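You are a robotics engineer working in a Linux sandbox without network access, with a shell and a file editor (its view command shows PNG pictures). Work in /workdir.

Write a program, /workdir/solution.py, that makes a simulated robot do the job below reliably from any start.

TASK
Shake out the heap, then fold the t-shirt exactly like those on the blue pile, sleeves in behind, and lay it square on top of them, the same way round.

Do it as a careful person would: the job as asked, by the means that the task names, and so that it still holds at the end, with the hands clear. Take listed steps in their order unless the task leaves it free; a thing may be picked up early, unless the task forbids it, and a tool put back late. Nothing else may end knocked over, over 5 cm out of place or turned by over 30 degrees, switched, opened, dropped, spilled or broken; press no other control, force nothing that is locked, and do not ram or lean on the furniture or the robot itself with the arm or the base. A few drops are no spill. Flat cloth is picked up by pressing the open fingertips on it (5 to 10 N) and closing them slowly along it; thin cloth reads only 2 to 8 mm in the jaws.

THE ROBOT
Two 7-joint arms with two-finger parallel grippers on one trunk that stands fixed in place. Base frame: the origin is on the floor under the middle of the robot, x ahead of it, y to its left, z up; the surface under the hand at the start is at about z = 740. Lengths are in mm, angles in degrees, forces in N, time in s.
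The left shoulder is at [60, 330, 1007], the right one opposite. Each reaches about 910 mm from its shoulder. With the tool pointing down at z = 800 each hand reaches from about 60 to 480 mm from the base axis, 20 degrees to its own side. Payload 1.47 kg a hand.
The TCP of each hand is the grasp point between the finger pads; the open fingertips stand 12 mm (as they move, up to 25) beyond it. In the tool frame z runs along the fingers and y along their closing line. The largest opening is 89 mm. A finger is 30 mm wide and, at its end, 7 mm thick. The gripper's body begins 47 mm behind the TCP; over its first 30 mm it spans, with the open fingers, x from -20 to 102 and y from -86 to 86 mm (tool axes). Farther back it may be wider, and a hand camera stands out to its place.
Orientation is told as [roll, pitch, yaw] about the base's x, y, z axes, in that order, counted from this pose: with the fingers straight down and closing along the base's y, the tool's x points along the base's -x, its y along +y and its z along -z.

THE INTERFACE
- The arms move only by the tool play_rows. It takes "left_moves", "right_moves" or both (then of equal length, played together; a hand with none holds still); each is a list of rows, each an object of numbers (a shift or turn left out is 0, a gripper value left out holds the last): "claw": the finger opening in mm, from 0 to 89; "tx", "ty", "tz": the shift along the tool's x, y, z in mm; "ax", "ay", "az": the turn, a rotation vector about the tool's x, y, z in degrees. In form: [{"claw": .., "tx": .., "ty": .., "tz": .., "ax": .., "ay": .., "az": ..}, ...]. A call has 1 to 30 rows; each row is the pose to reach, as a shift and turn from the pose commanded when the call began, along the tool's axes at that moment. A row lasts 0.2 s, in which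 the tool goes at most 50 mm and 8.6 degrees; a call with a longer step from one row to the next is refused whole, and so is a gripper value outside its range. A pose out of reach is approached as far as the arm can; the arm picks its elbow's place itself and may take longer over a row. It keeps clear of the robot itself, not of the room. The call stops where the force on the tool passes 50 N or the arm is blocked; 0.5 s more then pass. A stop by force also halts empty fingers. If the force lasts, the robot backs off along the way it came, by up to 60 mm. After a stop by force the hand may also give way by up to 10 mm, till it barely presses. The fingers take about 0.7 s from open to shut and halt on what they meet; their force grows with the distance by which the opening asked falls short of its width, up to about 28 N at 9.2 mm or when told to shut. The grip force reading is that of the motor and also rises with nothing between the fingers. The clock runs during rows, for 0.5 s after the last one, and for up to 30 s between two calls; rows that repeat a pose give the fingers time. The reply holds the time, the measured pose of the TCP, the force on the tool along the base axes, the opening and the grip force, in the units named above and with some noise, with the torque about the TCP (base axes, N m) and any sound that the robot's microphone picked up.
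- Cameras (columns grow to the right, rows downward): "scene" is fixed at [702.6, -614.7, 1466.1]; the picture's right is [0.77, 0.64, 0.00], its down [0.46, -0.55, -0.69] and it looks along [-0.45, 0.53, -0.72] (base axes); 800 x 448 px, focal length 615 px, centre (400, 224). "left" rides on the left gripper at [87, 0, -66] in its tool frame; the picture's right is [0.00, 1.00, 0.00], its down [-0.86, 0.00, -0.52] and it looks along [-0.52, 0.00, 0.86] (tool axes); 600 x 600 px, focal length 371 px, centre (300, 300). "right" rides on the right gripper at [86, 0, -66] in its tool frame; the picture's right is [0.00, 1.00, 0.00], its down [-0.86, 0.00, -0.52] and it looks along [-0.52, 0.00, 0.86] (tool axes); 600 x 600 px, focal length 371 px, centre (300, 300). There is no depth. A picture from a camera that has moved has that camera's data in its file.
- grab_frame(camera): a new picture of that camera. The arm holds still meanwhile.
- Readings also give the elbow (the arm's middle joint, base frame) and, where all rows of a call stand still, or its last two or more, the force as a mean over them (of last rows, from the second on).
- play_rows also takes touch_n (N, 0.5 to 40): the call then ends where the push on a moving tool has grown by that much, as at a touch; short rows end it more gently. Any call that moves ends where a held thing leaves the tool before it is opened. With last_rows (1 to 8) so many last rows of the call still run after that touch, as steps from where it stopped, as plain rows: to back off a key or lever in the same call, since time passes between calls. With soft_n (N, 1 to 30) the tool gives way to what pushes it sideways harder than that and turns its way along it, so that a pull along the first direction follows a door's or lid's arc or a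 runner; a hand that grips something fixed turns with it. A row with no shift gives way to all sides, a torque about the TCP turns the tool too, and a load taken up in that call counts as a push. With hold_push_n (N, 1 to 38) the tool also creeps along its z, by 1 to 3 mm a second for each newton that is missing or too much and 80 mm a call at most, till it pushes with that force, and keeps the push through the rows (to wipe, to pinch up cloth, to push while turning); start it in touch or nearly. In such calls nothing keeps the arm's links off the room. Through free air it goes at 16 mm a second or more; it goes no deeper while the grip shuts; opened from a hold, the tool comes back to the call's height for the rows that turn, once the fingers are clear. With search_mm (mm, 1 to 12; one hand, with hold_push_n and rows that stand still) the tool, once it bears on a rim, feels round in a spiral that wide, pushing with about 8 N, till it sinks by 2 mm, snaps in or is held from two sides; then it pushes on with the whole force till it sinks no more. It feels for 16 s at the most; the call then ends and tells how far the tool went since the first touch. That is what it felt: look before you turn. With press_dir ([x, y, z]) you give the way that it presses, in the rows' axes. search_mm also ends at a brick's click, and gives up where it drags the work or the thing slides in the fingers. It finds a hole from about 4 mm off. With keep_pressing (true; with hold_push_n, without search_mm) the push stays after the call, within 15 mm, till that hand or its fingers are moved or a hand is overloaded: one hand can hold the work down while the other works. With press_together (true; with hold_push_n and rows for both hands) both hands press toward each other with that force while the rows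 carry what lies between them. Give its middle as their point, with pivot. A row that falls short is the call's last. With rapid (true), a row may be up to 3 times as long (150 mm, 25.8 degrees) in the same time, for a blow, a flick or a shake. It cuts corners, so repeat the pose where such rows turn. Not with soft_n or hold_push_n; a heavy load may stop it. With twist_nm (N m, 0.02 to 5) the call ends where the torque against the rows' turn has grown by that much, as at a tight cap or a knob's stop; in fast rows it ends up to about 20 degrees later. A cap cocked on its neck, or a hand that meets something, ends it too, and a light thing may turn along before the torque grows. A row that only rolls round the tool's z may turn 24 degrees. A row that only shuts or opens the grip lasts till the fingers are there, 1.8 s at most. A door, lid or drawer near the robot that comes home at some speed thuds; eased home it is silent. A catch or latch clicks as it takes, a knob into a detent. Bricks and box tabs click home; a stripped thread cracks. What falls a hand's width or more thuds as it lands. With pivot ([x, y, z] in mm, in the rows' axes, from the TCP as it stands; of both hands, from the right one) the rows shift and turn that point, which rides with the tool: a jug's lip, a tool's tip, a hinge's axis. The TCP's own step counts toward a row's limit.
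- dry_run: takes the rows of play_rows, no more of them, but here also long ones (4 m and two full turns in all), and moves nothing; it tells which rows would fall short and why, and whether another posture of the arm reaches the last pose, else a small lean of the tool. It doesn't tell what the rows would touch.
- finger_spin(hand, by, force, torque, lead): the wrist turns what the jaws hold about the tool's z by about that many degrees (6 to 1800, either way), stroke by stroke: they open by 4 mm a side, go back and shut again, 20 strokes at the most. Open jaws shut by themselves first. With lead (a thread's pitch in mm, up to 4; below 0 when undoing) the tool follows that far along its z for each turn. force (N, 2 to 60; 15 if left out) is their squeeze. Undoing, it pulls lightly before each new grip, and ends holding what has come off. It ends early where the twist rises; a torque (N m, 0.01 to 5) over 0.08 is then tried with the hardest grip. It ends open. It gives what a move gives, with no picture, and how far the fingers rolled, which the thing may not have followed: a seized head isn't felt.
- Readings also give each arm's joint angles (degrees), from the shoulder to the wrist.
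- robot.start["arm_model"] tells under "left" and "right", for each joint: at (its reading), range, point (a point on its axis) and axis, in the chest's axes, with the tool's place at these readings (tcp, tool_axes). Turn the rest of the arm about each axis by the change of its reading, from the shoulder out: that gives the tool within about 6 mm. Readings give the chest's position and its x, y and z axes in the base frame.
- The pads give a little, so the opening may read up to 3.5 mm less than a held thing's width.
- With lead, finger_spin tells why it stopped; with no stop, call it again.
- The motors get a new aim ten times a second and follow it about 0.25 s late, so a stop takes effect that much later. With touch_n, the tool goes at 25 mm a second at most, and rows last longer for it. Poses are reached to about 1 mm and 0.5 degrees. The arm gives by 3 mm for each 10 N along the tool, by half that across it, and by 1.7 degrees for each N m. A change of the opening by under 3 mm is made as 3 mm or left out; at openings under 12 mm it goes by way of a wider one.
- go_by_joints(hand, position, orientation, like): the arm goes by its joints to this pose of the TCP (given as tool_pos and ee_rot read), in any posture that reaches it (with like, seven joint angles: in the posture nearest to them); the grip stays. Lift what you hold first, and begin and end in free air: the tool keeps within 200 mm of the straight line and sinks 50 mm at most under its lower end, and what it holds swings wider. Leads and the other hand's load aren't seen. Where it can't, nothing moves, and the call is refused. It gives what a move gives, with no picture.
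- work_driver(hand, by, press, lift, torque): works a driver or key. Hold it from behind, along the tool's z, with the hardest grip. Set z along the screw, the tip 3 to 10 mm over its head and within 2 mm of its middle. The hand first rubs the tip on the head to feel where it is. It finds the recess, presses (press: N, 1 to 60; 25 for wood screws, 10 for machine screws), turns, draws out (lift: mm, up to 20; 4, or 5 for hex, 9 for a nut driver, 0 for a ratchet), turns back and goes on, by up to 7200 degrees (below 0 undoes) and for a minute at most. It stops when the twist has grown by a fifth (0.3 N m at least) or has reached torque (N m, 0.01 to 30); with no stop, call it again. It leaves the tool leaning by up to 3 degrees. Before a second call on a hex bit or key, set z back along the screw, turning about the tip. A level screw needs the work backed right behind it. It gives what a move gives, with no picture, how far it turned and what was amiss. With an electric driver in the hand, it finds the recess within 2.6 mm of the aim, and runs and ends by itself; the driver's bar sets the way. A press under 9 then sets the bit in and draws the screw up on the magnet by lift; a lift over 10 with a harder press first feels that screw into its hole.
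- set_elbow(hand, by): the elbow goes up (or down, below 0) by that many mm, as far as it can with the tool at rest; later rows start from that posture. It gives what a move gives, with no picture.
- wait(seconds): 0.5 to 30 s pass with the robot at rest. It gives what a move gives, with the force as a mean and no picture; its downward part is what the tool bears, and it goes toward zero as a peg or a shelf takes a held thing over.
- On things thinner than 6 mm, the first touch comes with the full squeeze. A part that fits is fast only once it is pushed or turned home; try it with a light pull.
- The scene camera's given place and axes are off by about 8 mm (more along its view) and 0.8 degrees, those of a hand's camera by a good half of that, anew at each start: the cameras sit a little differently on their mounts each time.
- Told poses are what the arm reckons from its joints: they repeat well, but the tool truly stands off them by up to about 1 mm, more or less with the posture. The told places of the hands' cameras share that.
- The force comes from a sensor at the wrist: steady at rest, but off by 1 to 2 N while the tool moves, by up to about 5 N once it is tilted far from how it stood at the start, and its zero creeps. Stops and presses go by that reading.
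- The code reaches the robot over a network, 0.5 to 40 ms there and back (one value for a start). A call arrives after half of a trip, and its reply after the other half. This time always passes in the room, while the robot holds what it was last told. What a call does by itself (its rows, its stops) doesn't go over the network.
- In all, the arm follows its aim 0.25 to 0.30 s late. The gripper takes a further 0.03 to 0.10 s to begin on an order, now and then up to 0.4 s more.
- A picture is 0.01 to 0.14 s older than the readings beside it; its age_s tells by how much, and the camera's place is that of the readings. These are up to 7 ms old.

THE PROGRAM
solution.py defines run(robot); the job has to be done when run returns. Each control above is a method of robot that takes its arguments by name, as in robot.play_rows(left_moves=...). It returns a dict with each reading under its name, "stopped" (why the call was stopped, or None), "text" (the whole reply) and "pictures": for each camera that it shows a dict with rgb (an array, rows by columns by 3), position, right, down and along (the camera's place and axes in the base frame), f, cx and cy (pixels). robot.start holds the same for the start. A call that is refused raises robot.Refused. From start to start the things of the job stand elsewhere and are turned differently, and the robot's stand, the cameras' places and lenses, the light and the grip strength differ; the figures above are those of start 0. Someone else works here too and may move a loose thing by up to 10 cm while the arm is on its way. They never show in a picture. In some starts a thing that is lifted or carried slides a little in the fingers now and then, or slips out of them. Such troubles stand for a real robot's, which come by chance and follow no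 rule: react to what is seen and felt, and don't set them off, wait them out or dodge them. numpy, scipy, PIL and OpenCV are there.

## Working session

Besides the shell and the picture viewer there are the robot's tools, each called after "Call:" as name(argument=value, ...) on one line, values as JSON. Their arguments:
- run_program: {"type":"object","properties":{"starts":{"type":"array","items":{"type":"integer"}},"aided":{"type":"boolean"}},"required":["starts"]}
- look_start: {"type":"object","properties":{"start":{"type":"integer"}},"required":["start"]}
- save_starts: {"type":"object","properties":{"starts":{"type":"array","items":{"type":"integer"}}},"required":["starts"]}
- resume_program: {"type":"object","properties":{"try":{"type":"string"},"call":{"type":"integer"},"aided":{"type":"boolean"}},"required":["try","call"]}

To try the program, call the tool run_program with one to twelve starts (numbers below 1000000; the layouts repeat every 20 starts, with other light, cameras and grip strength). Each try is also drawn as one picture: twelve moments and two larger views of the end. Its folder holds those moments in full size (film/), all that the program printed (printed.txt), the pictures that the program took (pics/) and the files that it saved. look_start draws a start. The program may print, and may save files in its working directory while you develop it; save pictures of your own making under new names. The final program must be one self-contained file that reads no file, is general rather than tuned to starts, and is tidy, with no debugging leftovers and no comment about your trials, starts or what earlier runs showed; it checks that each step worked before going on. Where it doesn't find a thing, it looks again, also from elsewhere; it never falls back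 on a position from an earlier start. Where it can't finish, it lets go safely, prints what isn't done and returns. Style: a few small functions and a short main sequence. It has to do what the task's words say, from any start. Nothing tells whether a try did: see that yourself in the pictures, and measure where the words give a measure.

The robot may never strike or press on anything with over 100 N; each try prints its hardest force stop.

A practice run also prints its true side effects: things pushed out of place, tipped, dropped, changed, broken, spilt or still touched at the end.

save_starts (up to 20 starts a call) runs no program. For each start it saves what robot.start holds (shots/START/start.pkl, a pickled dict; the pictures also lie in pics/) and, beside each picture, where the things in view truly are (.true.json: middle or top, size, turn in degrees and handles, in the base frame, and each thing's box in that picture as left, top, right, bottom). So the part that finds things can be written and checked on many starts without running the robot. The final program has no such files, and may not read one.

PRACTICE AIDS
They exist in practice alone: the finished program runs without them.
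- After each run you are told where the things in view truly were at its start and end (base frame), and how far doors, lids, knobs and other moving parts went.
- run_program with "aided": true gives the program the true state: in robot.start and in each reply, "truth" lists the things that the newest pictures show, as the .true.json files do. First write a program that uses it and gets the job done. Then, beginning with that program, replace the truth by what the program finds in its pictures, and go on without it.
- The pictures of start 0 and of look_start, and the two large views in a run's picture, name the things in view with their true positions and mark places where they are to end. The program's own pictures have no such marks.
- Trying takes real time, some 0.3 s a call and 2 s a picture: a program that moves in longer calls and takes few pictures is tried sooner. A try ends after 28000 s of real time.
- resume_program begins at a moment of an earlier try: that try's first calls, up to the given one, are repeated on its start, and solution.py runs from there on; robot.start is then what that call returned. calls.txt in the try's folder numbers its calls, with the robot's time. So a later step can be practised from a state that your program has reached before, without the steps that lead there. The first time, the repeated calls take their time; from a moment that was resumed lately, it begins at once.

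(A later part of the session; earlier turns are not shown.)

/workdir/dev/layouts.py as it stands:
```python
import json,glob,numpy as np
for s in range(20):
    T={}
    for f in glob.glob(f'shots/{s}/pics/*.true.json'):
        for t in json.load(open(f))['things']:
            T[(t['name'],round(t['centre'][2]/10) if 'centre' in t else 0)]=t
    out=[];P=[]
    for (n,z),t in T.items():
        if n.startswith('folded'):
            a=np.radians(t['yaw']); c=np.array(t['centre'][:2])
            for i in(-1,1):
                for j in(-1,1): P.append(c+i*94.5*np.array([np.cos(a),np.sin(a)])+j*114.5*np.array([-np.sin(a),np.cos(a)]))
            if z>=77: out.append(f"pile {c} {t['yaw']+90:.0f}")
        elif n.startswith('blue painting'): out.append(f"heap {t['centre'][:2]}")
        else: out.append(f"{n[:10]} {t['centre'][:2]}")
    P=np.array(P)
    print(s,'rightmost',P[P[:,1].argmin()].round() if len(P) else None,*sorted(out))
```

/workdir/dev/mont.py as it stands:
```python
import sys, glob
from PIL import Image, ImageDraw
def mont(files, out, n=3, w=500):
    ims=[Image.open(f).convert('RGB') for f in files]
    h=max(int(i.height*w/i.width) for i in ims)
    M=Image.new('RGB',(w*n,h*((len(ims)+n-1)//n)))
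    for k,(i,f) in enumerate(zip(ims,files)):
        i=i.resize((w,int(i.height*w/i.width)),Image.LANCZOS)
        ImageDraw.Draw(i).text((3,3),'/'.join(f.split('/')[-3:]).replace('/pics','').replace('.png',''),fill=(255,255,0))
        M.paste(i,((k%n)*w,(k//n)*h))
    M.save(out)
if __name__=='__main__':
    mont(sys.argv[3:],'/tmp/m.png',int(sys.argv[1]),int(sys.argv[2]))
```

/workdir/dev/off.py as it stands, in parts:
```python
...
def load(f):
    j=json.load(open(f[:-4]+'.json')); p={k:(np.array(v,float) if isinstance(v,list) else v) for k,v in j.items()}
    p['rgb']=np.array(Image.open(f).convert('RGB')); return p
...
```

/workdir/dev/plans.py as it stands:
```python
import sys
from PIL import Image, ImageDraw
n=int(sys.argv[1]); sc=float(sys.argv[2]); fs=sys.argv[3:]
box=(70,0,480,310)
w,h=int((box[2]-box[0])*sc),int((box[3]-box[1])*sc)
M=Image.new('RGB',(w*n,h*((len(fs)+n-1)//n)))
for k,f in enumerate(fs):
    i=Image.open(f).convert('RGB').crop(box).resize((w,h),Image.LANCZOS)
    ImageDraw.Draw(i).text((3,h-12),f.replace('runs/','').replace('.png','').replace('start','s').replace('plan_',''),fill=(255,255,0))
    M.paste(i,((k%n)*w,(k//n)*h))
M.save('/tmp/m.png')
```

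```bash
cd /workdir; cat dev/base.py | sed -n 1,400p; ls runs | tr '\n' ' '; ls shots | tr '\n' ' '
```

```text
import time, builtins
_log = open("log.txt", "w", buffering=1)
def log(*a):
    builtins.print(*a, file=_log)
import numpy as np
import cv2
from scipy import ndimage as ndi
from scipy.spatial.transform import Rotation as Rot

R0 = np.diag([-1.0, 1.0, -1.0])
HANDS = ("left", "right")
SHOULDER = {"left": np.array([60.0, 330.0]), "right": np.array([60.0, -330.0])}
TABLE = 740.0
X0, Y0, NX, NY, MM = 100.0, -1000.0, 450, 700, 2.0

def rpy(roll=0, pitch=0, yaw=0):
    return Rot.from_euler("xyz", [roll, pitch, yaw], degrees=True).as_matrix() @ R0

def to_rpy(R):
    return Rot.from_matrix(R @ R0).as_euler("xyz", degrees=True)

def ori(az, tilt=0, spin=0):
    return Rot.from_euler("ZYZ", [az, 180 - tilt, 180 - spin], degrees=True).as_matrix()

def heading(v):
    return np.degrees(np.arctan2(v[1], v[0]))

def unit(deg):
    return np.array([np.cos(np.radians(deg)), np.sin(np.radians(deg))])

def wrap(a, period=360):
    return (a + period / 2) % period - period / 2

def at(xy, h):
    return np.array([xy[0], xy[1], TABLE + h])

def in_reach(h, p, R, limit=625):
    c = np.asarray(p) - 247 * R[:, 2] - [*SHOULDER[h], 1007]
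    a = c @ R[:, 2]
    return np.hypot(a, np.linalg.norm(c - a * R[:, 2]) - 76) < limit

def aim(h, p, face, least=0):
    az = heading(np.asarray(p[:2]) - SHOULDER[h])
    for tilt in range(least, 80, 2):
        R = ori(az, tilt, face - az)
        if in_reach(h, p, R):
            break
    return R

def pinch_aim(h, xy, face):
    az = heading(np.asarray(xy) - SHOULDER[h])
    face = az + wrap(face - az, 180)
    for k in np.linspace(0, 1, 6):
        for tilt in range(0, int(25 + 25 * k), 2):
            R = ori(face + k * (az - face), tilt)
            if in_reach(h, at(xy, 25), R, 635):
                return R
    return R

def project(pic, P):
    d = np.asarray(P, float) - pic["position"]
    z = np.maximum(d @ pic["along"], 1e-6)
    return pic["cx"] + pic["f"] * (d @ pic["right"]) / z, pic["cy"] + pic["f"] * (d @ pic["down"]) / z

def plan_view(pic, h=4.0):
    i, j = np.mgrid[:NX, :NY]
    u, v = project(pic, np.dstack([X0 + MM * i, Y0 + MM * j, np.full(i.shape, TABLE + h)]))
    return cv2.remap(pic["rgb"], (u - .5).astype("f4"), (v - .5).astype("f4"), cv2.INTER_LINEAR)

def to_xy(ij):
    return np.asarray(ij) * MM + [X0, Y0]

def to_ij(xy):
    return (np.asarray(xy)[..., :2] - [X0, Y0]) / MM

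def cloth_mask(img):
    r, g, b = cv2.GaussianBlur(img.astype("f4"), (0, 0), 0.7).transpose(2, 0, 1)
    s = r + g + b + 1
    return ndi.binary_fill_holes(((b - g) / s > 0.05) & (s > 40) | ((r - b) / s > 0.25))

def blob_near(mask, xy):
    lab, n = ndi.label(ndi.binary_opening(mask, iterations=1))
    best = min((k for k in range(1, n + 1) if (lab == k).sum() > 1500), key=lambda k: np.linalg.norm(to_xy(np.argwhere(lab == k)) - xy, axis=1).min())
    return lab == best

class Bot:
    def __init__(self, robot):
        self.r = robot
        self.last = robot.start
        self.t0 = time.time()
        self.n = 0

    def pose(self, h):
        return np.array(self.last[h + "_tool_pos"], float), rpy(*self.last[h + "_ee_rot"])

    def note(self, what, hands=HANDS):
        l = self.last
        self.n += 1
        log(f"#{self.n} [{time.time()-self.t0:.0f}s sim {l['time_s']:.1f}] {what} stop={str(l['stopped'])[:70]}", *[f"| {h[0]} {l[h+'_tool_pos']} F{l[h+'_wrist_force']} w{l[h+'_gripper_width']} g{l[h+'_grasp_force']} j7 {l[h+'_joint angles'][6]}" for h in hands])

    def play(self, paths, tag="play", **kw):
        n = max(len(p) for p in paths.values())
        for a in range(0, n, 30):
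            args = {}
            for h, path in paths.items():
                p0, Rr = self.pose(h)
                rows = []
                for i in range(a, min(n, a + 30)):
                    p, R, claw = path[min(i, len(path) - 1)]
                    t = Rr.T @ (p - p0)
                    v = Rot.from_matrix(Rr.T @ R).as_rotvec(degrees=True)
                    row = dict(zip(("tx", "ty", "tz", "ax", "ay", "az"), map(float, (*t, *v))))
                    if claw is not None:
                        row["claw"] = float(claw)
                    rows.append(row)
                args[h + "_moves"] = rows
            self.last = self.r.play_rows(**args, **kw)
            self.note(tag, list(paths))
            if self.last["stopped"]:
                break
        return self.last

    def move(self, ways, step=45, turn=8, **kw):
        """ways: hand -> list of (p, R or None[, claw]); legs are played together"""
        paths = {h: [] for h in ways}
        cur = {h: self.pose(h) for h in ways}
        for legs in zip(*ways.values()):
            goal = {h: (np.array(l[0], float), cur[h][1] if l[1] is None else l[1], l[2] if len(l) > 2 else None) for h, l in zip(ways, legs)}
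            vec = {h: Rot.from_matrix(cur[h][1].T @ goal[h][1]).as_rotvec() for h in ways}
            n = int(np.ceil(max(max(np.linalg.norm(goal[h][0] - cur[h][0]) / step, np.degrees(np.linalg.norm(vec[h])) / turn, 0.5) for h in ways)))
            for h in ways:
                paths[h] += [(cur[h][0] + (goal[h][0] - cur[h][0]) * i / n, cur[h][1] @ Rot.from_rotvec(vec[h] * i / n).as_matrix(), goal[h][2]) for i in range(1, n + 1)]
                cur[h] = goal[h][:2]
        return self.play(paths, "move", **kw)

    def travel(self, h, p, R):
        az = heading(np.array(p[:2]) - SHOULDER[h])
        like = [-az if h == "left" else az, 0, 0, 80, 0, 80, float(wrap(heading(R[:, 0] + R[:, 2] * 0) - az)) * (1 if h == "left" else -1)]
        self.last = self.r.go_by_joints(hand=h, position=[float(v) for v in p], orientation=[float(v) for v in to_rpy(R)], like=[float(v) for v in like])
        self.note("travel", [h])
        log("    joints", self.last[h + "_joint angles"])

    def grip(self, hands, claw, rows=1, **kw):
        paths = {}
        for h in hands:
            p, R = self.pose(h)
            w = self.last[h + "_gripper_width"]
            paths[h] = [(p, R, min(89, max(0, w + (claw - w) * i / rows))) for i in range(1, rows + 1)]
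        self.play(paths, "grip", **kw)

    def look(self, cam):
        got = self.r.grab_frame(camera=cam)
        self.n += 1
        self.truth = next((t for t in got.get("truth") or [] if "own_corners" in t), None)
        log(f"#{self.n} look", cam, self.truth and (self.truth["own_corners"], self.truth["neck"], self.truth["lies_open"], self.truth["top_z"]))
        return got["pictures"][cam]

    def survey(self):
        self.move({"right": [([400, -430, 1330], ori(0, 20), 89)]})
        img = plan_view(self.look("right"))
        out = img.copy()
        if self.truth:
            for k, p in enumerate(self.truth["own_corners"] + [self.truth["neck"]]):
                i, j = to_ij(p).astype(int)
                cv2.circle(out, (int(j), int(i)), 3, [(255, 0, 0), (255, 0, 0), (255, 255, 0), (255, 255, 0), (255, 255, 255)][k], 1)
        cv2.imwrite(f"plan_{self.n:03d}.png", out[..., ::-1])
        return img

    def shake(self, hands, times=2, amp=120):
        paths = {}
        for h in hands:
            p, R = self.pose(h)
            paths[h] = [(p - [0, 0, amp], R, None), (p - [0, 0, amp], R, None), (p, R, None), (p, R, None)] * times
        self.play(paths, "shake", rapid=True)


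    def pinch(self, goals, width=50, rows=(40, 30, 20, 0, 0)):
        """goals: hand -> (xy, R)"""
        self.move({h: [(at(xy, 140), R, width), (at(xy, 42), R)] for h, (xy, R) in goals.items()})
        for h, (xy, R) in goals.items():
            self.move({h: [(at(xy, 5), R)]}, touch_n=4)
            p, R = self.pose(h)
            self.play({h: [(p, R, w) for w in rows]}, "pinch", hold_push_n=7)

    def carry(self, ways, face, **kw):
        """ways: hand -> points; face: hand -> heading of the camera side"""
        self.move({h: [(p, aim(h, p, face[h])) for p in pts] for h, pts in ways.items()}, **kw)
        for h, pts in ways.items():
            if np.linalg.norm(self.pose(h)[0] - pts[-1]) > 12:
                log("SHORT", h, pts[-1], self.last["text"][:300])
                raise RuntimeError("short")

    def two(self, centres, half, phi=90, **kw):
        d = np.r_[unit(phi), 0] * half
        self.carry({"left": [np.array(c) + d for c in centres], "right": [np.array(c) - d for c in centres]}, {"left": phi - 180, "right": phi - 180}, **kw)

    def let_go(self, hands, claw=45):
        self.grip(hands, claw)
        self.move({h: [(self.pose(h)[0] - 110 * self.pose(h)[1][:, 2], None)] for h in hands})

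    def park(self):
        self.move({"left": [([380, 100, 1100], ori(-40, 10), 89)], "right": [([400, -430, 1330], ori(0, 20), 89)]})

def variant():
    import os
    return int(os.path.basename(os.getcwd()).split("_")[0])

HALF = [(0, 12), (54, 0), (136, 45), (235, 105), (192, 182), (160, 172), (160, 428)]
OUTLINE = np.array(HALF + [(-u, v) for u, v in HALF[:0:-1]], float)

class Frame:
    """u across, v from the collar to the hem; psi is the heading of the collar"""
    def __init__(self, o, psi):
        self.o, self.psi = np.array(o, float), psi
        self.A = np.array([unit(psi - 90), -unit(psi)])
    def xy(self, uv):
        return self.o + np.asarray(uv, float) @ self.A
    def uv(self, xy):
        return (np.asarray(xy, float) - self.o) @ self.A.T

def draw(poly):
    m = np.zeros((NX, NY), np.uint8)
    cv2.fillPoly(m, [np.round(to_ij(poly)[:, ::-1] * 16).astype(np.int32)], 1, shift=4)
    return m > 0

def fit_outline(mask, outline, turns=range(0, 360, 30)):
    from scipy.optimize import minimize
    c = to_xy(np.argwhere(mask).mean(0))
    sd = (ndi.distance_transform_edt(~mask) - ndi.distance_transform_edt(mask)) * MM
    ring = np.vstack([np.linspace(a, b, max(2, int(np.linalg.norm(b - a) / 8)), endpoint=False) for a, b in zip(outline, np.roll(outline, -1, 0))])
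    mid = ring.mean(0)
    def frame(x):
        f = Frame(x[:2], x[2] / 4)
        return Frame(f.xy(-mid), f.psi)
    def cost(x):
        d = ndi.map_coordinates(sd, to_ij(frame(x).xy(ring)).T, order=1, mode="nearest")
        return np.log1p((d / 6) ** 2).mean()
    fits = [minimize(cost, [*c, 4 * t], method="Nelder-Mead", options=dict(initial_simplex=np.array([*c, 4 * t]) + np.vstack([np.zeros(3), 25 * np.eye(3)]), xatol=.3, fatol=1e-3)) for t in turns]
    best = min(fits, key=lambda r: r.fun)
    f = frame(best.x)
    d = draw(f.xy(outline))
    return f, (d & mask).sum() / (d | mask).sum()

OFF = np.array([4.0, -4.0])
def see(b, near):
    b.park()
    m = blob_near(cloth_mask(b.survey()), np.array(near))
    return m, to_xy(np.argwhere(m)) + OFF

def flat(b, near, outline=OUTLINE):
    m, P = see(b, near)
    f, iou = fit_outline(m, outline)
    f.o += OFF
    log("flat", f.o, f.psi, iou)
    return f, f.uv(P)

def side_points(U, s):
    out = (U[:, 0] * s)[(U[:, 1] > 85) & (U[:, 1] < 115)].max()
    hem = (U[:, 0] * s)[(U[:, 1] > 390) & (U[:, 1] < 415)].max()
    return np.array([[s * (out - 22), 108], [s * (hem - 12), 408]])

def side_fold(b, f, U, s, line=92):
    Q = side_points(U, s)
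    log("fold", Q)
    P = f.xy(Q)
    b.pinch({h: (q, pinch_aim(h, q, f.psi - 180)) for h, q in zip(HANDS, P)}, width=32, rows=(0,))
    ways = {}
    for h, (u, v) in zip(HANDS, Q):
        r = abs(u) - line
        ways[h] = [at(f.xy([s * (line + r * np.cos(t) + 8 * t / np.pi), v]), 27 + 10 * t / np.pi + 0.7 * r * np.sin(t)) for t in np.linspace(0, np.pi, 7)[1:]]
    b.carry(ways, {h: f.psi - 180 for h in HANDS}, step=25)
    b.let_go(HANDS, 30)
002_start1 003_start0 004_start0 005_start0 005_start2 005_start3 005_start4 006_start3 007_start3 008_start3 009_start3 010_start3 011_start3 012_start3 013_start3 014_start3 015_start3 016_start3 017_start0 017_start1 017_start13 017_start16 017_start18 017_start19 017_start2 017_start3 017_start4 017_start5 017_start6 017_start7 018_start1 018_start4 0 1 10 11 12 13 14 15 16 17 18 19 2 3 4 5 6 7 8 9 
```

View /workdir/start0/pics/000_scene.png

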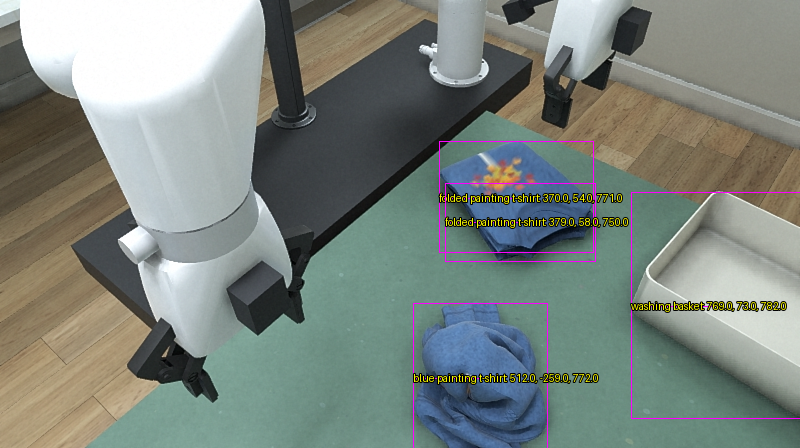

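```bash
cd /workdir; python3 dev/plans.py 5 0.75 runs/018_start1/plan_*.png runs/018_start4/plan_*.png; cat runs/018_start1/log.txt | cut -c1-210; python3 dev/layouts.py | head -30
```

```text
#1 [2s 3] joints [-37.7, -48.0, 31.2, 128.5, 27.5, 85.7, -28.5]  | l [380, 250, 339] F[-0.1, 0.1, 0.1] w88.7 g0 j-28
#2 [4s 7] joints [-20.6, -22.9, 2.7, 82.8, 7.3, 100.8, -15.4]  | r [408, -400, 566] F[-0.3, -0.4, 0.6] w88.7 g0 j-15
#3 [5s 8]  claw89  | l [380, 250, 340] F[0.0, 0.1, 0.1] w88.7 g0 j-29 | r [409, -400, 564] F[0.1, -0.2, 0.4] w88.7 g0 j-15
#4 look right ([[591.0, -205.0, 741.0], [519.0, -214.0, 741.0], [463.0, -111.0, 741.0], [567.0, -286.0, 741.0]], [428.0, -187.0, 745.0], 0.21, 851.0)
pile_y -71.0 [[506.0, -198.0], [429.0, 50.0]]
#5 [6s 10]   | l [300, 521, 341] F[0.2, 0.4, 0.4] w88.7 g0 j-21
#6 [8s 14]   | r [406, 51, 300] F[0.0, -0.2, 0.5] w88.7 g0 j74
#7 look right ([[591.0, -205.0, 741.0], [519.0, -214.0, 741.0], [463.0, -111.0, 741.0], [567.0, -286.0, 741.0]], [428.0, -187.0, 745.0], 0.21, 851.0)
#8 [11s 17]   | r [405, 53, 299] F[0.1, -0.2, 0.0] w88.7 g0 j-5
#9 look right ([[591.0, -205.0, 741.0], [519.0, -214.0, 741.0], [463.0, -111.0, 741.0], [567.0, -286.0, 741.0]], [428.0, -187.0, 745.0], 0.21, 851.0)
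#10 [13s 20]   | r [405, 2, 300] F[-0.2, -0.3, 0.0] w88.7 g0 j-96
#11 look right ([[591.0, -205.0, 741.0], [519.0, -214.0, 741.0], [463.0, -111.0, 741.0], [567.0, -286.0, 741.0]], [428.0, -187.0, 745.0], 0.21, 851.0)
#12 [15s 23]   | r [405, -47, 450] F[0.2, -0.4, 0.1] w88.7 g0 j-7
#13 look right ([[591.0, -205.0, 741.0], [519.0, -214.0, 741.0], [463.0, -111.0, 741.0], [567.0, -286.0, 741.0]], [428.0, -187.0, 745.0], 0.21, 851.0)
#14 [17s 25]   | r [410, -400, 567] F[0.4, 0.0, 0.1] w88.7 g0 j-15
#15 [19s 28]  claw89  | l [381, 250, 340] F[-0.2, 0.1, 0.4] w88.7 g0 j-28 | r [408, -400, 564] F[0.1, -0.2, 0.1] w88.7 g0 j-16
#16 look right ([[591.0, -205.0, 741.0], [519.0, -214.0, 741.0], [463.0, -111.0, 741.0], [567.0, -286.0, 741.0]], [428.0, -187.0, 745.0], 0.21, 851.0)
#17 [21s 30]  claw50  | r [564, -284, 99] F[0.2, -0.2, 0.5] w50.0 g0 j73
#18 [22s 31]   | r [565, -285, 61] F[0.2, -0.5, 0.2] w50.0 g0 j75
#19 [31s 35] touch_n stopped in row 2 (right hand): the force on the tool changed by as much as was asked; the  | r [565, -284, 3] F[-0.1, -0.6, 2.0] w50.0 g0 j78
#20 [40s 36] hold_push_n press_dir claw0  | r [567, -284, 4] F[1.0, 0.0, 6.5] w6.8 g18 j78
#21 [45s 37]  claw0  | r [567, -284, 4] F[1.3, -0.2, 6.6] w6.8 g18 j78
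#22 [63s 41]   | r [448, -441, 556] F[0.4, -0.3, -0.7] w6.8 g17 j14
#23 [77s 44] rapid  | r [448, -440, 557] F[-0.3, -0.3, -0.5] w6.8 g16 j14
#24 [107s 49]   | r [448, -142, 29] F[0.1, -0.2, 0.2] w6.8 g17 j66
#25 [116s 51]  claw40  | r [448, -141, 29] F[0.1, -0.1, 0.3] w39.6 g0 j66
#26 [120s 52]   | r [448, -141, 120] F[0.1, -0.3, 0.1] w39.6 g0 j55
#27 [123s 55]  claw89  | l [380, 250, 341] F[0.0, 0.2, 0.2] w88.7 g0 j-28 | r [408, -401, 565] F[-0.1, -0.4, -0.2] w88.7 g0 j-14
#28 look right ([[443.0, -370.0, 781.0], [430.0, -377.0, 741.0], [450.0, -455.0, 746.0], [453.0, -138.0, 766.0]], [386.0, -313.0, 769.0], 0.3, 792.0)
#29 [126s 59]  claw50  | r [435, -431, 79] F[0.4, -0.7, 0.2] w49.7 g0 j83
#30 [127s 59]   | r [435, -431, 41] F[0.1, -0.2, 0.0] w49.7 g0 j86
#31 [136s 62] touch_n stopped in row 2 (right hand): the force on the tool changed by as much as was asked; the  | r [435, -431, 1] F[-0.2, -0.4, 1.7] w49.7 g0 j91
#32 [148s 64] hold_push_n press_dir claw0  | r [437, -433, 2] F[-0.4, 0.6, 8.8] w5.2 g26 j90
#33 [166s 68]   | r [453, -440, 557] F[0.3, -0.4, -0.9] w4.9 g26 j14
#34 [177s 71] rapid  | r [452, -440, 557] F[0.2, -0.5, -0.2] w4.9 g26 j14
#35 [195s 76]   | r [450, -143, 28] F[0.2, -0.7, 0.4] w4.9 g26 j67
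#36 [200s 77]  claw40  | r [450, -143, 28] F[0.0, -0.4, 0.3] w40.0 g0 j67
#37 [204s 78]   | r [450, -143, 119] F[0.3, -0.4, 0.2] w40.0 g0 j55
#38 [206s 81]  claw89  | l [380, 250, 340] F[0.0, 0.2, -0.3] w88.7 g0 j-28 | r [411, -400, 565] F[1.1, -0.6, -0.4] w88.7 g0 j-13
#39 look right ([[427.0, -383.0, 741.0], [439.0, -373.0, 741.0], [463.0, -107.0, 749.0], [400.0, -494.0, 748.0]], [423.0, -310.0, 742.0], 0.3, 794.0)
#40 [208s 84]  claw50  | r [394, -483, 80] F[0.5, -0.8, 0.3] w49.7 g0 j69
#41 [210s 88]  claw50  | l [434, -99, 81] F[0.1, 0.4, -0.1] w50.0 g0 j-69
#42 [212s 88]   | l [434, -98, 40] F[0.1, 0.1, 0.1] w50.0 g0 j-71 | r [395, -484, 40] F[0.1, -0.6, 0.0] w49.7 g0 j71
#43 [218s 91] touch_n stopped in row 2 (left hand): the force on the tool changed by as much as was asked; the c | l [435, -98, 0] F[-0.3, 0.0, 1.7] w50.0 g0 j-73
#44 [225s 93] hold_push_n press_dir claw0  | l [437, -99, 1] F[1.2, 0.3, 6.4] w5.2 g18 j-72
#45 [236s 96] touch_n stopped in row 2 (right hand): the force on the tool changed by as much as was asked; the  | r [396, -484, 0] F[-0.2, -0.2, 2.1] w49.7 g0 j74
#46 [243s 97] hold_push_n press_dir claw0  | r [397, -485, 2] F[0.2, 0.3, 6.5] w4.0 g26 j73
#47 [246s 98]  claw0  | l [437, -99, 2] F[0.2, 0.2, 1.5] w5.2 g18 j-72 | r [397, -485, 2] F[0.3, 0.2, 6.6] w4.0 g26 j73
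#48 [252s 99]   | l [431, -127, 130] F[0.4, -0.1, -0.2] w5.2 g17 j-65 | r [397, -455, 127] F[0.4, -0.4, 0.2] w4.0 g26 j72
#49 [262s 101]   | l [481, -175, 440] F[0.2, 0.2, -0.1] w4.9 g18 j-54 | r [479, -548, 440] F[0.5, -0.1, -0.4] w4.0 g26 j64
#50 [270s 103] rapid  | l [482, -175, 440] F[-0.2, 0.1, -0.5] w4.9 g18 j-54 | r [479, -548, 440] F[0.3, -0.4, -0.1] w4.0 g26 j63
#51 [280s 106] touch_n stopped in row 2 (left hand): the force on the tool changed by as much as was asked; the c | l [481, -132, 439] F[0.0, -2.0, 0.0] w4.9 g18 j-56 | r [480, -591, 440] F[0.3, 2.3, 0.1] w4.0 
SPAN 459.22
#52 [283s 106]   | l [481, -141, 441] F[0.3, -0.7, 0.4] w4.9 g18 j-55 | r [480, -581, 440] F[0.2, 0.3, 0.0] w4.0 g26 j60
#53 [292s 108] rapid  | l [481, -141, 440] F[-0.1, -0.6, -0.1] w4.9 g18 j-55 | r [480, -581, 441] F[0.3, 0.3, 0.2] w4.0 g26 j60
#54 [312s 112]   | l [299, -129, 25] F[0.1, -1.6, 0.3] w4.9 g17 j-55 | r [299, -592, 25] F[-0.2, 1.9, 0.1] w4.0 g26 j43
#55 [317s 113]  claw40  | l [299, -130, 26] F[0.3, -0.1, -0.1] w40.0 g0 j-55 | r [300, -592, 24] F[0.3, -0.4, 0.5] w40.0 g0 j43
#56 [318s 114]   | l [298, -130, 116] F[0.0, 0.1, 0.0] w39.6 g0 j-49 | r [299, -592, 115] F[0.3, -0.3, 0.4] w40.0 g0 j43
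#57 [320s 117]  claw89  | l [380, 250, 340] F[0.2, 0.0, 0.0] w88.7 g0 j-23 | r [410, -402, 565] F[0.8, -0.2, 0.0] w88.7 g0 j-14
#58 look right ([[558.0, -473.0, 743.0], [511.0, -189.0, 742.0], [300.0, -135.0, 748.0], [286.0, -597.0, 747.0]], [337.0, -365.0, 742.0], 0.66, 771.0)
#59 [324s 120]  claw50  | r [534, -453, 80] F[0.3, -0.6, 0.7] w50.0 g0 j37
#60 [326s 123]  claw50  | l [280, -140, 79] F[0.3, -0.2, -0.2] w50.0 g0 j-14
#61 [326s 124]   | l [278, -138, 41] F[0.2, -0.1, -0.2] w50.0 g0 j-16 | r [536, -455, 40] F[0.4, -0.5, 0.1] w50.0 g0 j39
#62 [333s 126] touch_n stopped in row 2 (left hand): the force on the tool changed by as much as was asked; the c | l [278, -139, 1] F[0.3, 0.2, 1.6] w50.0 g0 j-19
#63 [344s 128] hold_push_n press_dir claw0  | l [278, -141, 2] F[-0.6, -0.9, 6.9] w4.9 g26 j-19
#64 [357s 131] touch_n stopped in row 2 (right hand): the force on the tool changed by as much as was asked; the  | r [536, -455, 0] F[0.4, -0.8, 2.0] w50.0 g0 j39
#65 [370s 133] hold_push_n press_dir claw0  | r [536, -456, 2] F[-1.2, -0.8, 7.5] w4.0 g26 j39
#66 [379s 135]   | l [297, -162, 128] F[0.1, -0.2, -0.2] w4.9 g25 j-12 | r [514, -430, 126] F[0.4, -0.5, -0.1] w4.0 g26 j39
#67 [399s 138]   | l [480, -176, 441] F[-0.1, 0.0, -0.4] w4.9 g25 j-54 | r [479, -546, 440] F[0.4, -0.4, -0.2] w4.0 g26 j63
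#68 [410s 140] rapid  | l [481, -176, 441] F[0.2, 0.1, -0.3] w4.9 g26 j-54 | r [479, -546, 440] F[0.4, -0.5, -0.1] w4.0 g25 j63
#69 [425s 143] touch_n stopped in row 3 (left hand): the force on the tool changed by as much as was asked; the c | l [481, -119, 440] F[0.3, -2.3, -0.2] w4.9 g26 j-57 | r [481, -602, 441] F[0.2, 1.9, 0.0] w4.0
SPAN 483.84
#70 [430s 144]   | l [480, -129, 440] F[0.1, -0.7, 0.0] w4.9 g26 j-57 | r [479, -593, 439] F[0.4, 0.4, -0.1] w4.0 g26 j57
#71 [440s 146] rapid  | l [480, -130, 441] F[0.2, -1.1, -0.3] w4.9 g26 j-57 | r [480, -593, 439] F[0.4, 0.5, -0.2] w4.0 g26 j57
#72 [460s 149]   | l [299, -116, 26] F[0.3, -2.5, 0.0] w4.3 g26 j-58 | r [300, -602, 25] F[0.3, 2.0, 0.2] w4.0 g26 j41
#73 [465s 151]  claw40  | l [299, -117, 26] F[0.1, 0.0, -0.1] w39.6 g0 j-58 | r [300, -602, 25] F[0.3, -0.4, 0.3] w40.0 g0 j42
#74 [470s 152]   | l [299, -117, 116] F[-0.1, -0.1, 0.0] w39.6 g0 j-51 | r [299, -603, 116] F[0.5, -0.6, 0.2] w40.0 g0 j46
#75 [472s 155]  claw89  | l [380, 251, 340] F[-0.2, 0.2, 0.4] w88.7 g0 j-24 | r [407, -400, 566] F[0.7, -0.7, 0.0] w88.7 g0 j-11
#76 look right ([[278.0, -619.0, 757.0], [440.0, -391.0, 768.0], [287.0, -116.0, 748.0], [510.0, -485.0, 748.0]], [492.0, -242.0, 742.0], 0.64, 768.0)
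0 rightmost [438. -78.] heap [512.0, -259.0] pile [370.  54.] -23 washing ba [769.0, 73.0]
1 rightmost [503. -77.] heap [512.0, -209.0] pile [422.  51.] -19 washing ba [785.0, 124.0]
2 rightmost [300. -37.] heap [515.0, -263.0] pile [400.  73.] 8
3 rightmost [ 285. -144.] heap [518.0, -291.0] pile [371. -23.] 15
4 rightmost [523.  40.] heap [515.0, -137.0] pile [431. 165.] -14
5 rightmost [349.   2.] heap [515.0, -187.0] pile [437. 121.] 14
6 rightmost [249. -32.] heap [515.0, -263.0] pile [351.  76.] 7
7 rightmost [ 325. -102.] heap [518.0, -241.0] pile [379.  36.] 29
8 rightmost [234.   2.] heap [512.0, -259.0] pile [347.  98.] 1
9 rightmost [333. -74.] heap [518.0, -241.0] pile [392.  62.] 27 washing ba [773.0, 106.0]
10 rightmost [331. -87.] heap [512.0, -259.0] pile [406.  41.] 20
11 rightmost [391. -56.] heap [512.0, -209.0] pile [481.  62.] 13 washing ba [798.0, 136.0]
12 rightmost [232. -48.] heap [515.0, -263.0] pile [345.  48.] 1 washing ba [783.0, 64.0]
13 rightmost [364.  40.] heap [615.0, -213.0] pile [468. 146.] 6
14 rightmost [472. -15.] heap [515.0, -213.0] pile [397. 115.] -21
15 rightmost [296. -59.] heap [515.0, -237.0] pile [398.  49.] 7 washing ba [764.0, 77.0]
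16 rightmost [ 484. -118.] heap [515.0, -237.0] pile [392.   6.] -14
17 rightmost [ 480. -102.] heap [518.0, -241.0] pile [372.  12.] -7 washing ba [796.0, 51.0]
18 rightmost [338.  -6.] blue ringe [620.0, -762.0] heap [565.0, -163.0] pile [430. 110.] 12
19 rightmost [528. -66.] heap [518.0, -241.0] pile [436.  58.] -15 washing ba [808.0, 91.0]
```

View /tmp/m.png

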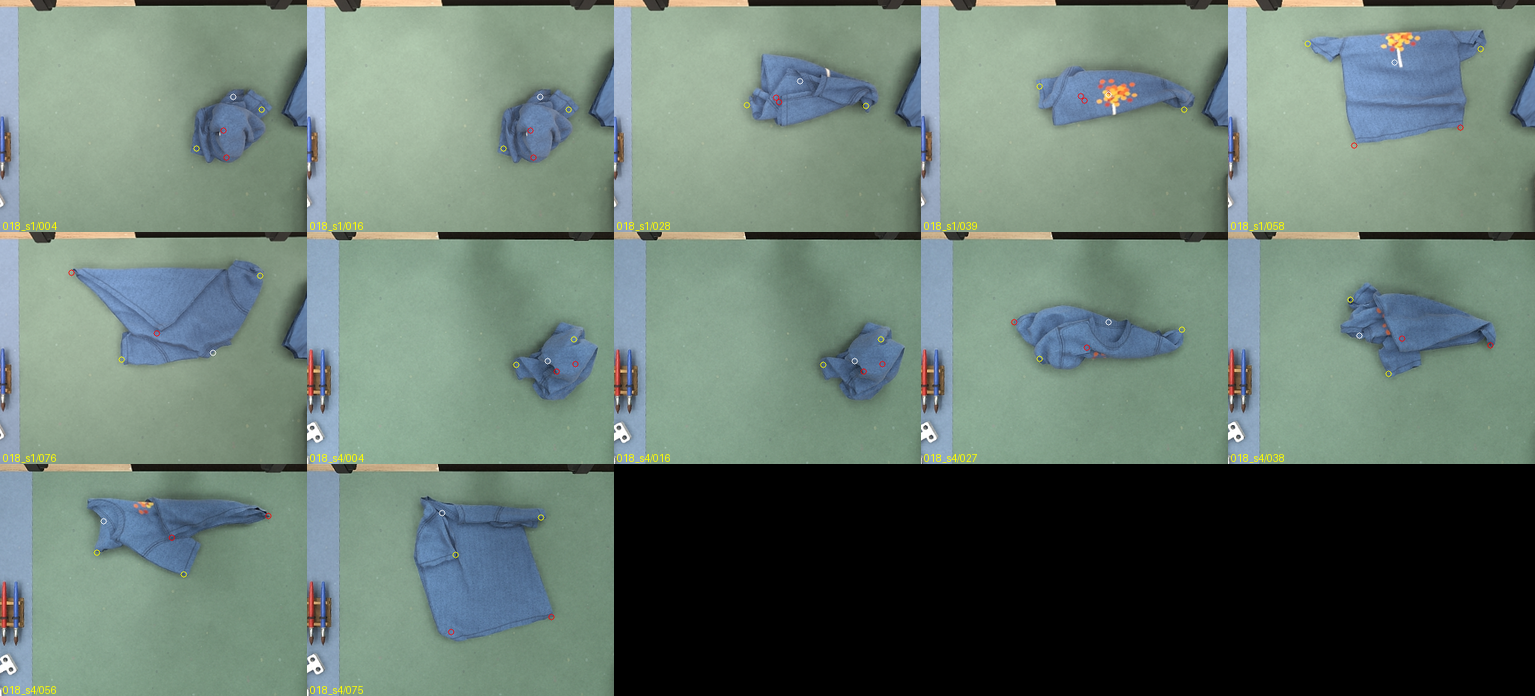

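```bash
cd /workdir; ls runs/017_start0; for s in 0 1 2 3 4 5 6 7 13 16 18 19; do ls runs/017_start$s/plan_*.png | tail -2; done > /tmp/fl; python3 dev/plans.py 6 0.62 $(cat /tmp/fl); grep -h SPAN runs/017_start*/log.txt | tr '\n' ' '; grep -c MISHAP runs/017_start*/log.txt | tr '\n' ' '
```

```text
calls.txt
film
film.png
log.txt
pics
plan_002.png
plan_014.png
plan_026.png
printed.txt
solution.py
runs/017_start0/log.txt:0 runs/017_start1/log.txt:0 runs/017_start13/log.txt:0 runs/017_start16/log.txt:0 runs/017_start18/log.txt:0 runs/017_start19/log.txt:0 runs/017_start2/log.txt:0 runs/017_start3/log.txt:0 runs/017_start4/log.txt:0 runs/017_start5/log.txt:0 runs/017_start6/log.txt:0 runs/017_start7/log.txt:0 ls: cannot access 'runs/017_start1/plan_*.png': No such file or directory
ls: cannot access 'runs/017_start2/plan_*.png': No such file or directory
ls: cannot access 'runs/017_start3/plan_*.png': No such file or directory
ls: cannot access 'runs/017_start7/plan_*.png': No such file or directory
ls: cannot access 'runs/017_start16/plan_*.png': No such file or directory
ls: cannot access 'runs/017_start19/plan_*.png': No such file or directory
```

View /tmp/m.png

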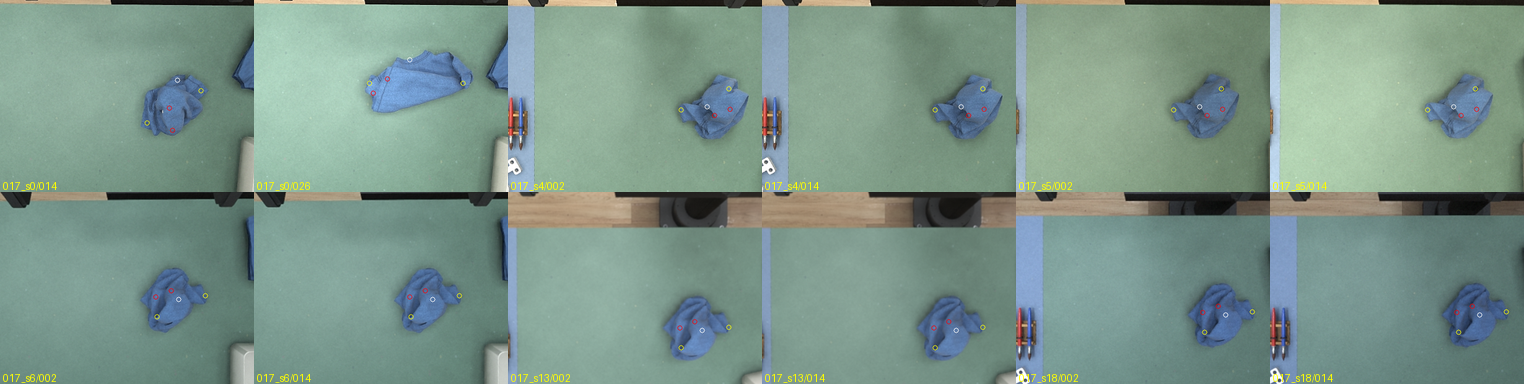

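```bash
cd /workdir; sed -n '/^def run/,$p' runs/007_start3/solution.py; tail -12 runs/007_start3/log.txt | cut -c1-200; python3 - <<'E'
import pickle,json
s=pickle.load(open('shots/3/start.pkl','rb'))
print([j['range'] for j in s['arm_model']['left']['joints']] if 'joints' in s['arm_model']['left'] else s['arm_model']['left'])
import glob
for t in json.load(open(glob.glob('shots/3/pics/*scene.true.json')[0])) if isinstance(json.load(open(glob.glob('shots/3/pics/*scene.true.json')[0])),list) else json.load(open(glob.glob('shots/3/pics/*scene.true.json')[0])).values(): print(t)
E
```

```text
def run(robot):
    b = Bot(robot)
    b.pinch({"left": ((385, -358), ori(-75, 20)), "right": ((462, -755), ori(-90, 0))}, rows=(35, 20, 0))
    b.two([[430, -500, 900], [450, -420, 1200]], 195)
    b.two([[450, -420, 1200]], 214)
    b.two([[660, -410, 1120], [660, -410, 1040], [300, -410, 780]], 212)
    b.let_go(HANDS)
    b.park()
    b.survey()
    H = np.array(b.truth["own_corners"][:2])[:, :2]
    H = H[np.argsort(-H[:, 1])]
    c = np.array(b.truth["centre"][:2])
    P = [q + 22 * (c - q) / np.linalg.norm(c - q) for q in H]
    b.pinch({h: (q, pinch_aim(h, q, -90)) for h, q in zip(HANDS, P)}, rows=(0,))
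    half = np.linalg.norm(P[0] - P[1]) / 2
    m = (P[0] + P[1]) / 2
    b.two([[*m, 850], [420, -380, 1250]], half)
    b.shake(HANDS, 2)
    b.look("scene")
    b.two([[260, -380, 1230], [260, -380, 1160], [690, -370, 780]], half)
    b.let_go(HANDS)
    b.park()
    b.survey()
#16 [127s sim 115.1] pinch stop=None | l [560.0, -257.6, 769.4] F[-0.8, 1.0, 7.3] w4.0 g8.3 j7 -41.2
#17 [133s sim 116.6] move stop=stopped in row 1 (right hand): the force on the tool changed by as muc | r [551.2, -534.9, 765.4] F[0.4, -0.1, 1.6] w50.0 g0.3 j7 65.4
#18 [141s sim 118.3] pinch stop=None | r [551.5, -535.8, 766.9] F[-0.8, 0.4, 7.0] w3.6 g28.1 j7 65.5
#19 [151s sim 121.4] move stop=None | l [420.4, -239.7, 1249.4] F[0.2, 0.5, -0.9] w3.6 g7.8 j7 -26.0 | r [418.1, -519.6, 1245.3] F[0.5, 0.3, 0.1] w3.6 g28.0 j7 62.4
#20 [160s sim 124.8] shake stop=None | l [420.6, -238.8, 1249.4] F[0.2, -0.2, -0.1] w3.6 g8.0 j7 -26.0 | r [417.6, -520.0, 1245.2] F[0.2, 0.2, -0.2] w3.6 g28.0 j7 62.4
#21 look scene ([[429.0, -227.0, 1225.0], [419.0, -529.0, 1234.0], [446.0, -552.0, 889.0], [457.0, -222.0, 897.0]], [422.0, -385.0, 826.0], 0.13, 1245.0)
#22 [173s sim 129.3] move stop=None | l [690.1, -230.0, 779.9] F[-0.6, 0.4, -0.1] w3.6 g7.8 j7 -29.6 | r [689.6, -511.4, 780.1] F[0.5, 0.3, 0.2] w3.6 g27.9 j7 72.8
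#23 [176s sim 130.4] grip stop=None | l [690.2, -229.9, 779.7] F[0.3, 0.2, 0.7] w44.4 g0.1 j7 -29.6 | r [689.6, -511.6, 780.4] F[0.8, 0.2, 0.1] w44.8 g0.0 j7 72.8
#24 [178s sim 131.7] move stop=None | l [632.8, -179.1, 858.8] F[-0.1, -0.1, 0.3] w44.4 g0.2 j7 -19.7 | r [690.5, -511.5, 891.6] F[0.5, 0.2, 0.3] w44.8 g0.1 j7 72.9
#25 [180s sim 135.4] move stop=None | l [380.6, 99.0, 1100.0] F[0.3, -0.2, -0.1] w88.8 g0.1 j7 -11.0 | r [402.8, -429.1, 1329.1] F[0.3, 0.1, 0.2] w88.8 g0.0 j7 -15.4
#26 [181s sim 136.9] move stop=None | r [399.1, -429.7, 1331.1] F[0.5, 0.2, 0.0] w88.8 g0.1 j7 -15.5
#27 look right ([[725.0, -208.0, 742.0], [729.0, -522.0, 751.0], [427.0, -528.0, 741.0], [431.0, -210.0, 741.0]], [309.0, -366.0, 742.0], 0.92, 773.0)
{'at': [39.57, 0.19, 6.3, 93.19, -0.02, 86.68, -134.17], 'range': [[-175.0, 175.0], [-116.0, 118.0], [-175.0, 175.0], [-3.0, 181.0], [-175.0, 175.0], [-95.0, 178.0], [-175.0, 175.0]], 'point': [[60.0, 330.0, 0.0], [60.0, 330.0, 0.0], [60.7, 329.4, 293.0], [97.3, 291.7, 292.8], [338.6, 43.1, 350.0], [338.6, 43.1, 350.0], [391.4, -11.4, 252.9]], 'axis': [[0.0, 0.0, -1.0], [0.637, 0.7709, 0.0], [-0.0025, 0.0021, -1.0], [0.7177, 0.6963, -0.0004], [-0.6951, 0.7165, 0.0589], [0.7177, 0.6963, 0.0001], [0.0006, -0.0007, 1.0]], 'slides': [False, False, False, False, False, False, False], 'tcp': [391.3, -11.3, 103.1], 'tool_axes': [[-1.0, 0.0006, 0.0006], [0.0006, 1.0, 0.0007], [-0.0006, 0.0007, -1.0]]}
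0.0
[{'name': 'blue painting t-shirt', 'centre': [518.0, -291.0, 772.0], 'corners': [[417.0, -239.0, 744.0], [566.0, -408.0, 748.0], [617.0, -335.0, 742.0], [447.0, -191.0, 744.0]], 'top_z': 851.0, 'own_corners': [[439.0, -295.0, 741.0], [511.0, -286.0, 741.0], [568.0, -389.0, 741.0], [463.0, -214.0, 741.0]], 'lies_open': 0.2, 'neck': [602.0, -313.0, 745.0], 'box': [333, 313, 480, 448]}, {'name': 'folded painting t-shirt', 'centre': [371.0, -23.0, 771.0], 'size': [189.0, 229.0, 21.0], 'yaw': -75.0, 'tilt': 0, 'foot_top_z': [761.0, 782.0], 'box': [473, 183, 641, 324]}, {'name': 'folded painting t-shirt', 'centre': [381.0, -10.0, 750.0], 'size': [189.0, 229.0, 21.0], 'yaw': -78.0, 'tilt': 0, 'foot_top_z': [738.0, 762.0], 'box': [483, 240, 642, 330]}]
```

```bash
cd /workdir; python3 dev/mont.py 4 400 $(ls runs/007_start3/pics/*right.png | tail -1) $(ls runs/015_start3/pics/*right.png | tail -3) $(ls runs/016_start3/pics/*.png | tail -4)
```

```text
(no output)
```

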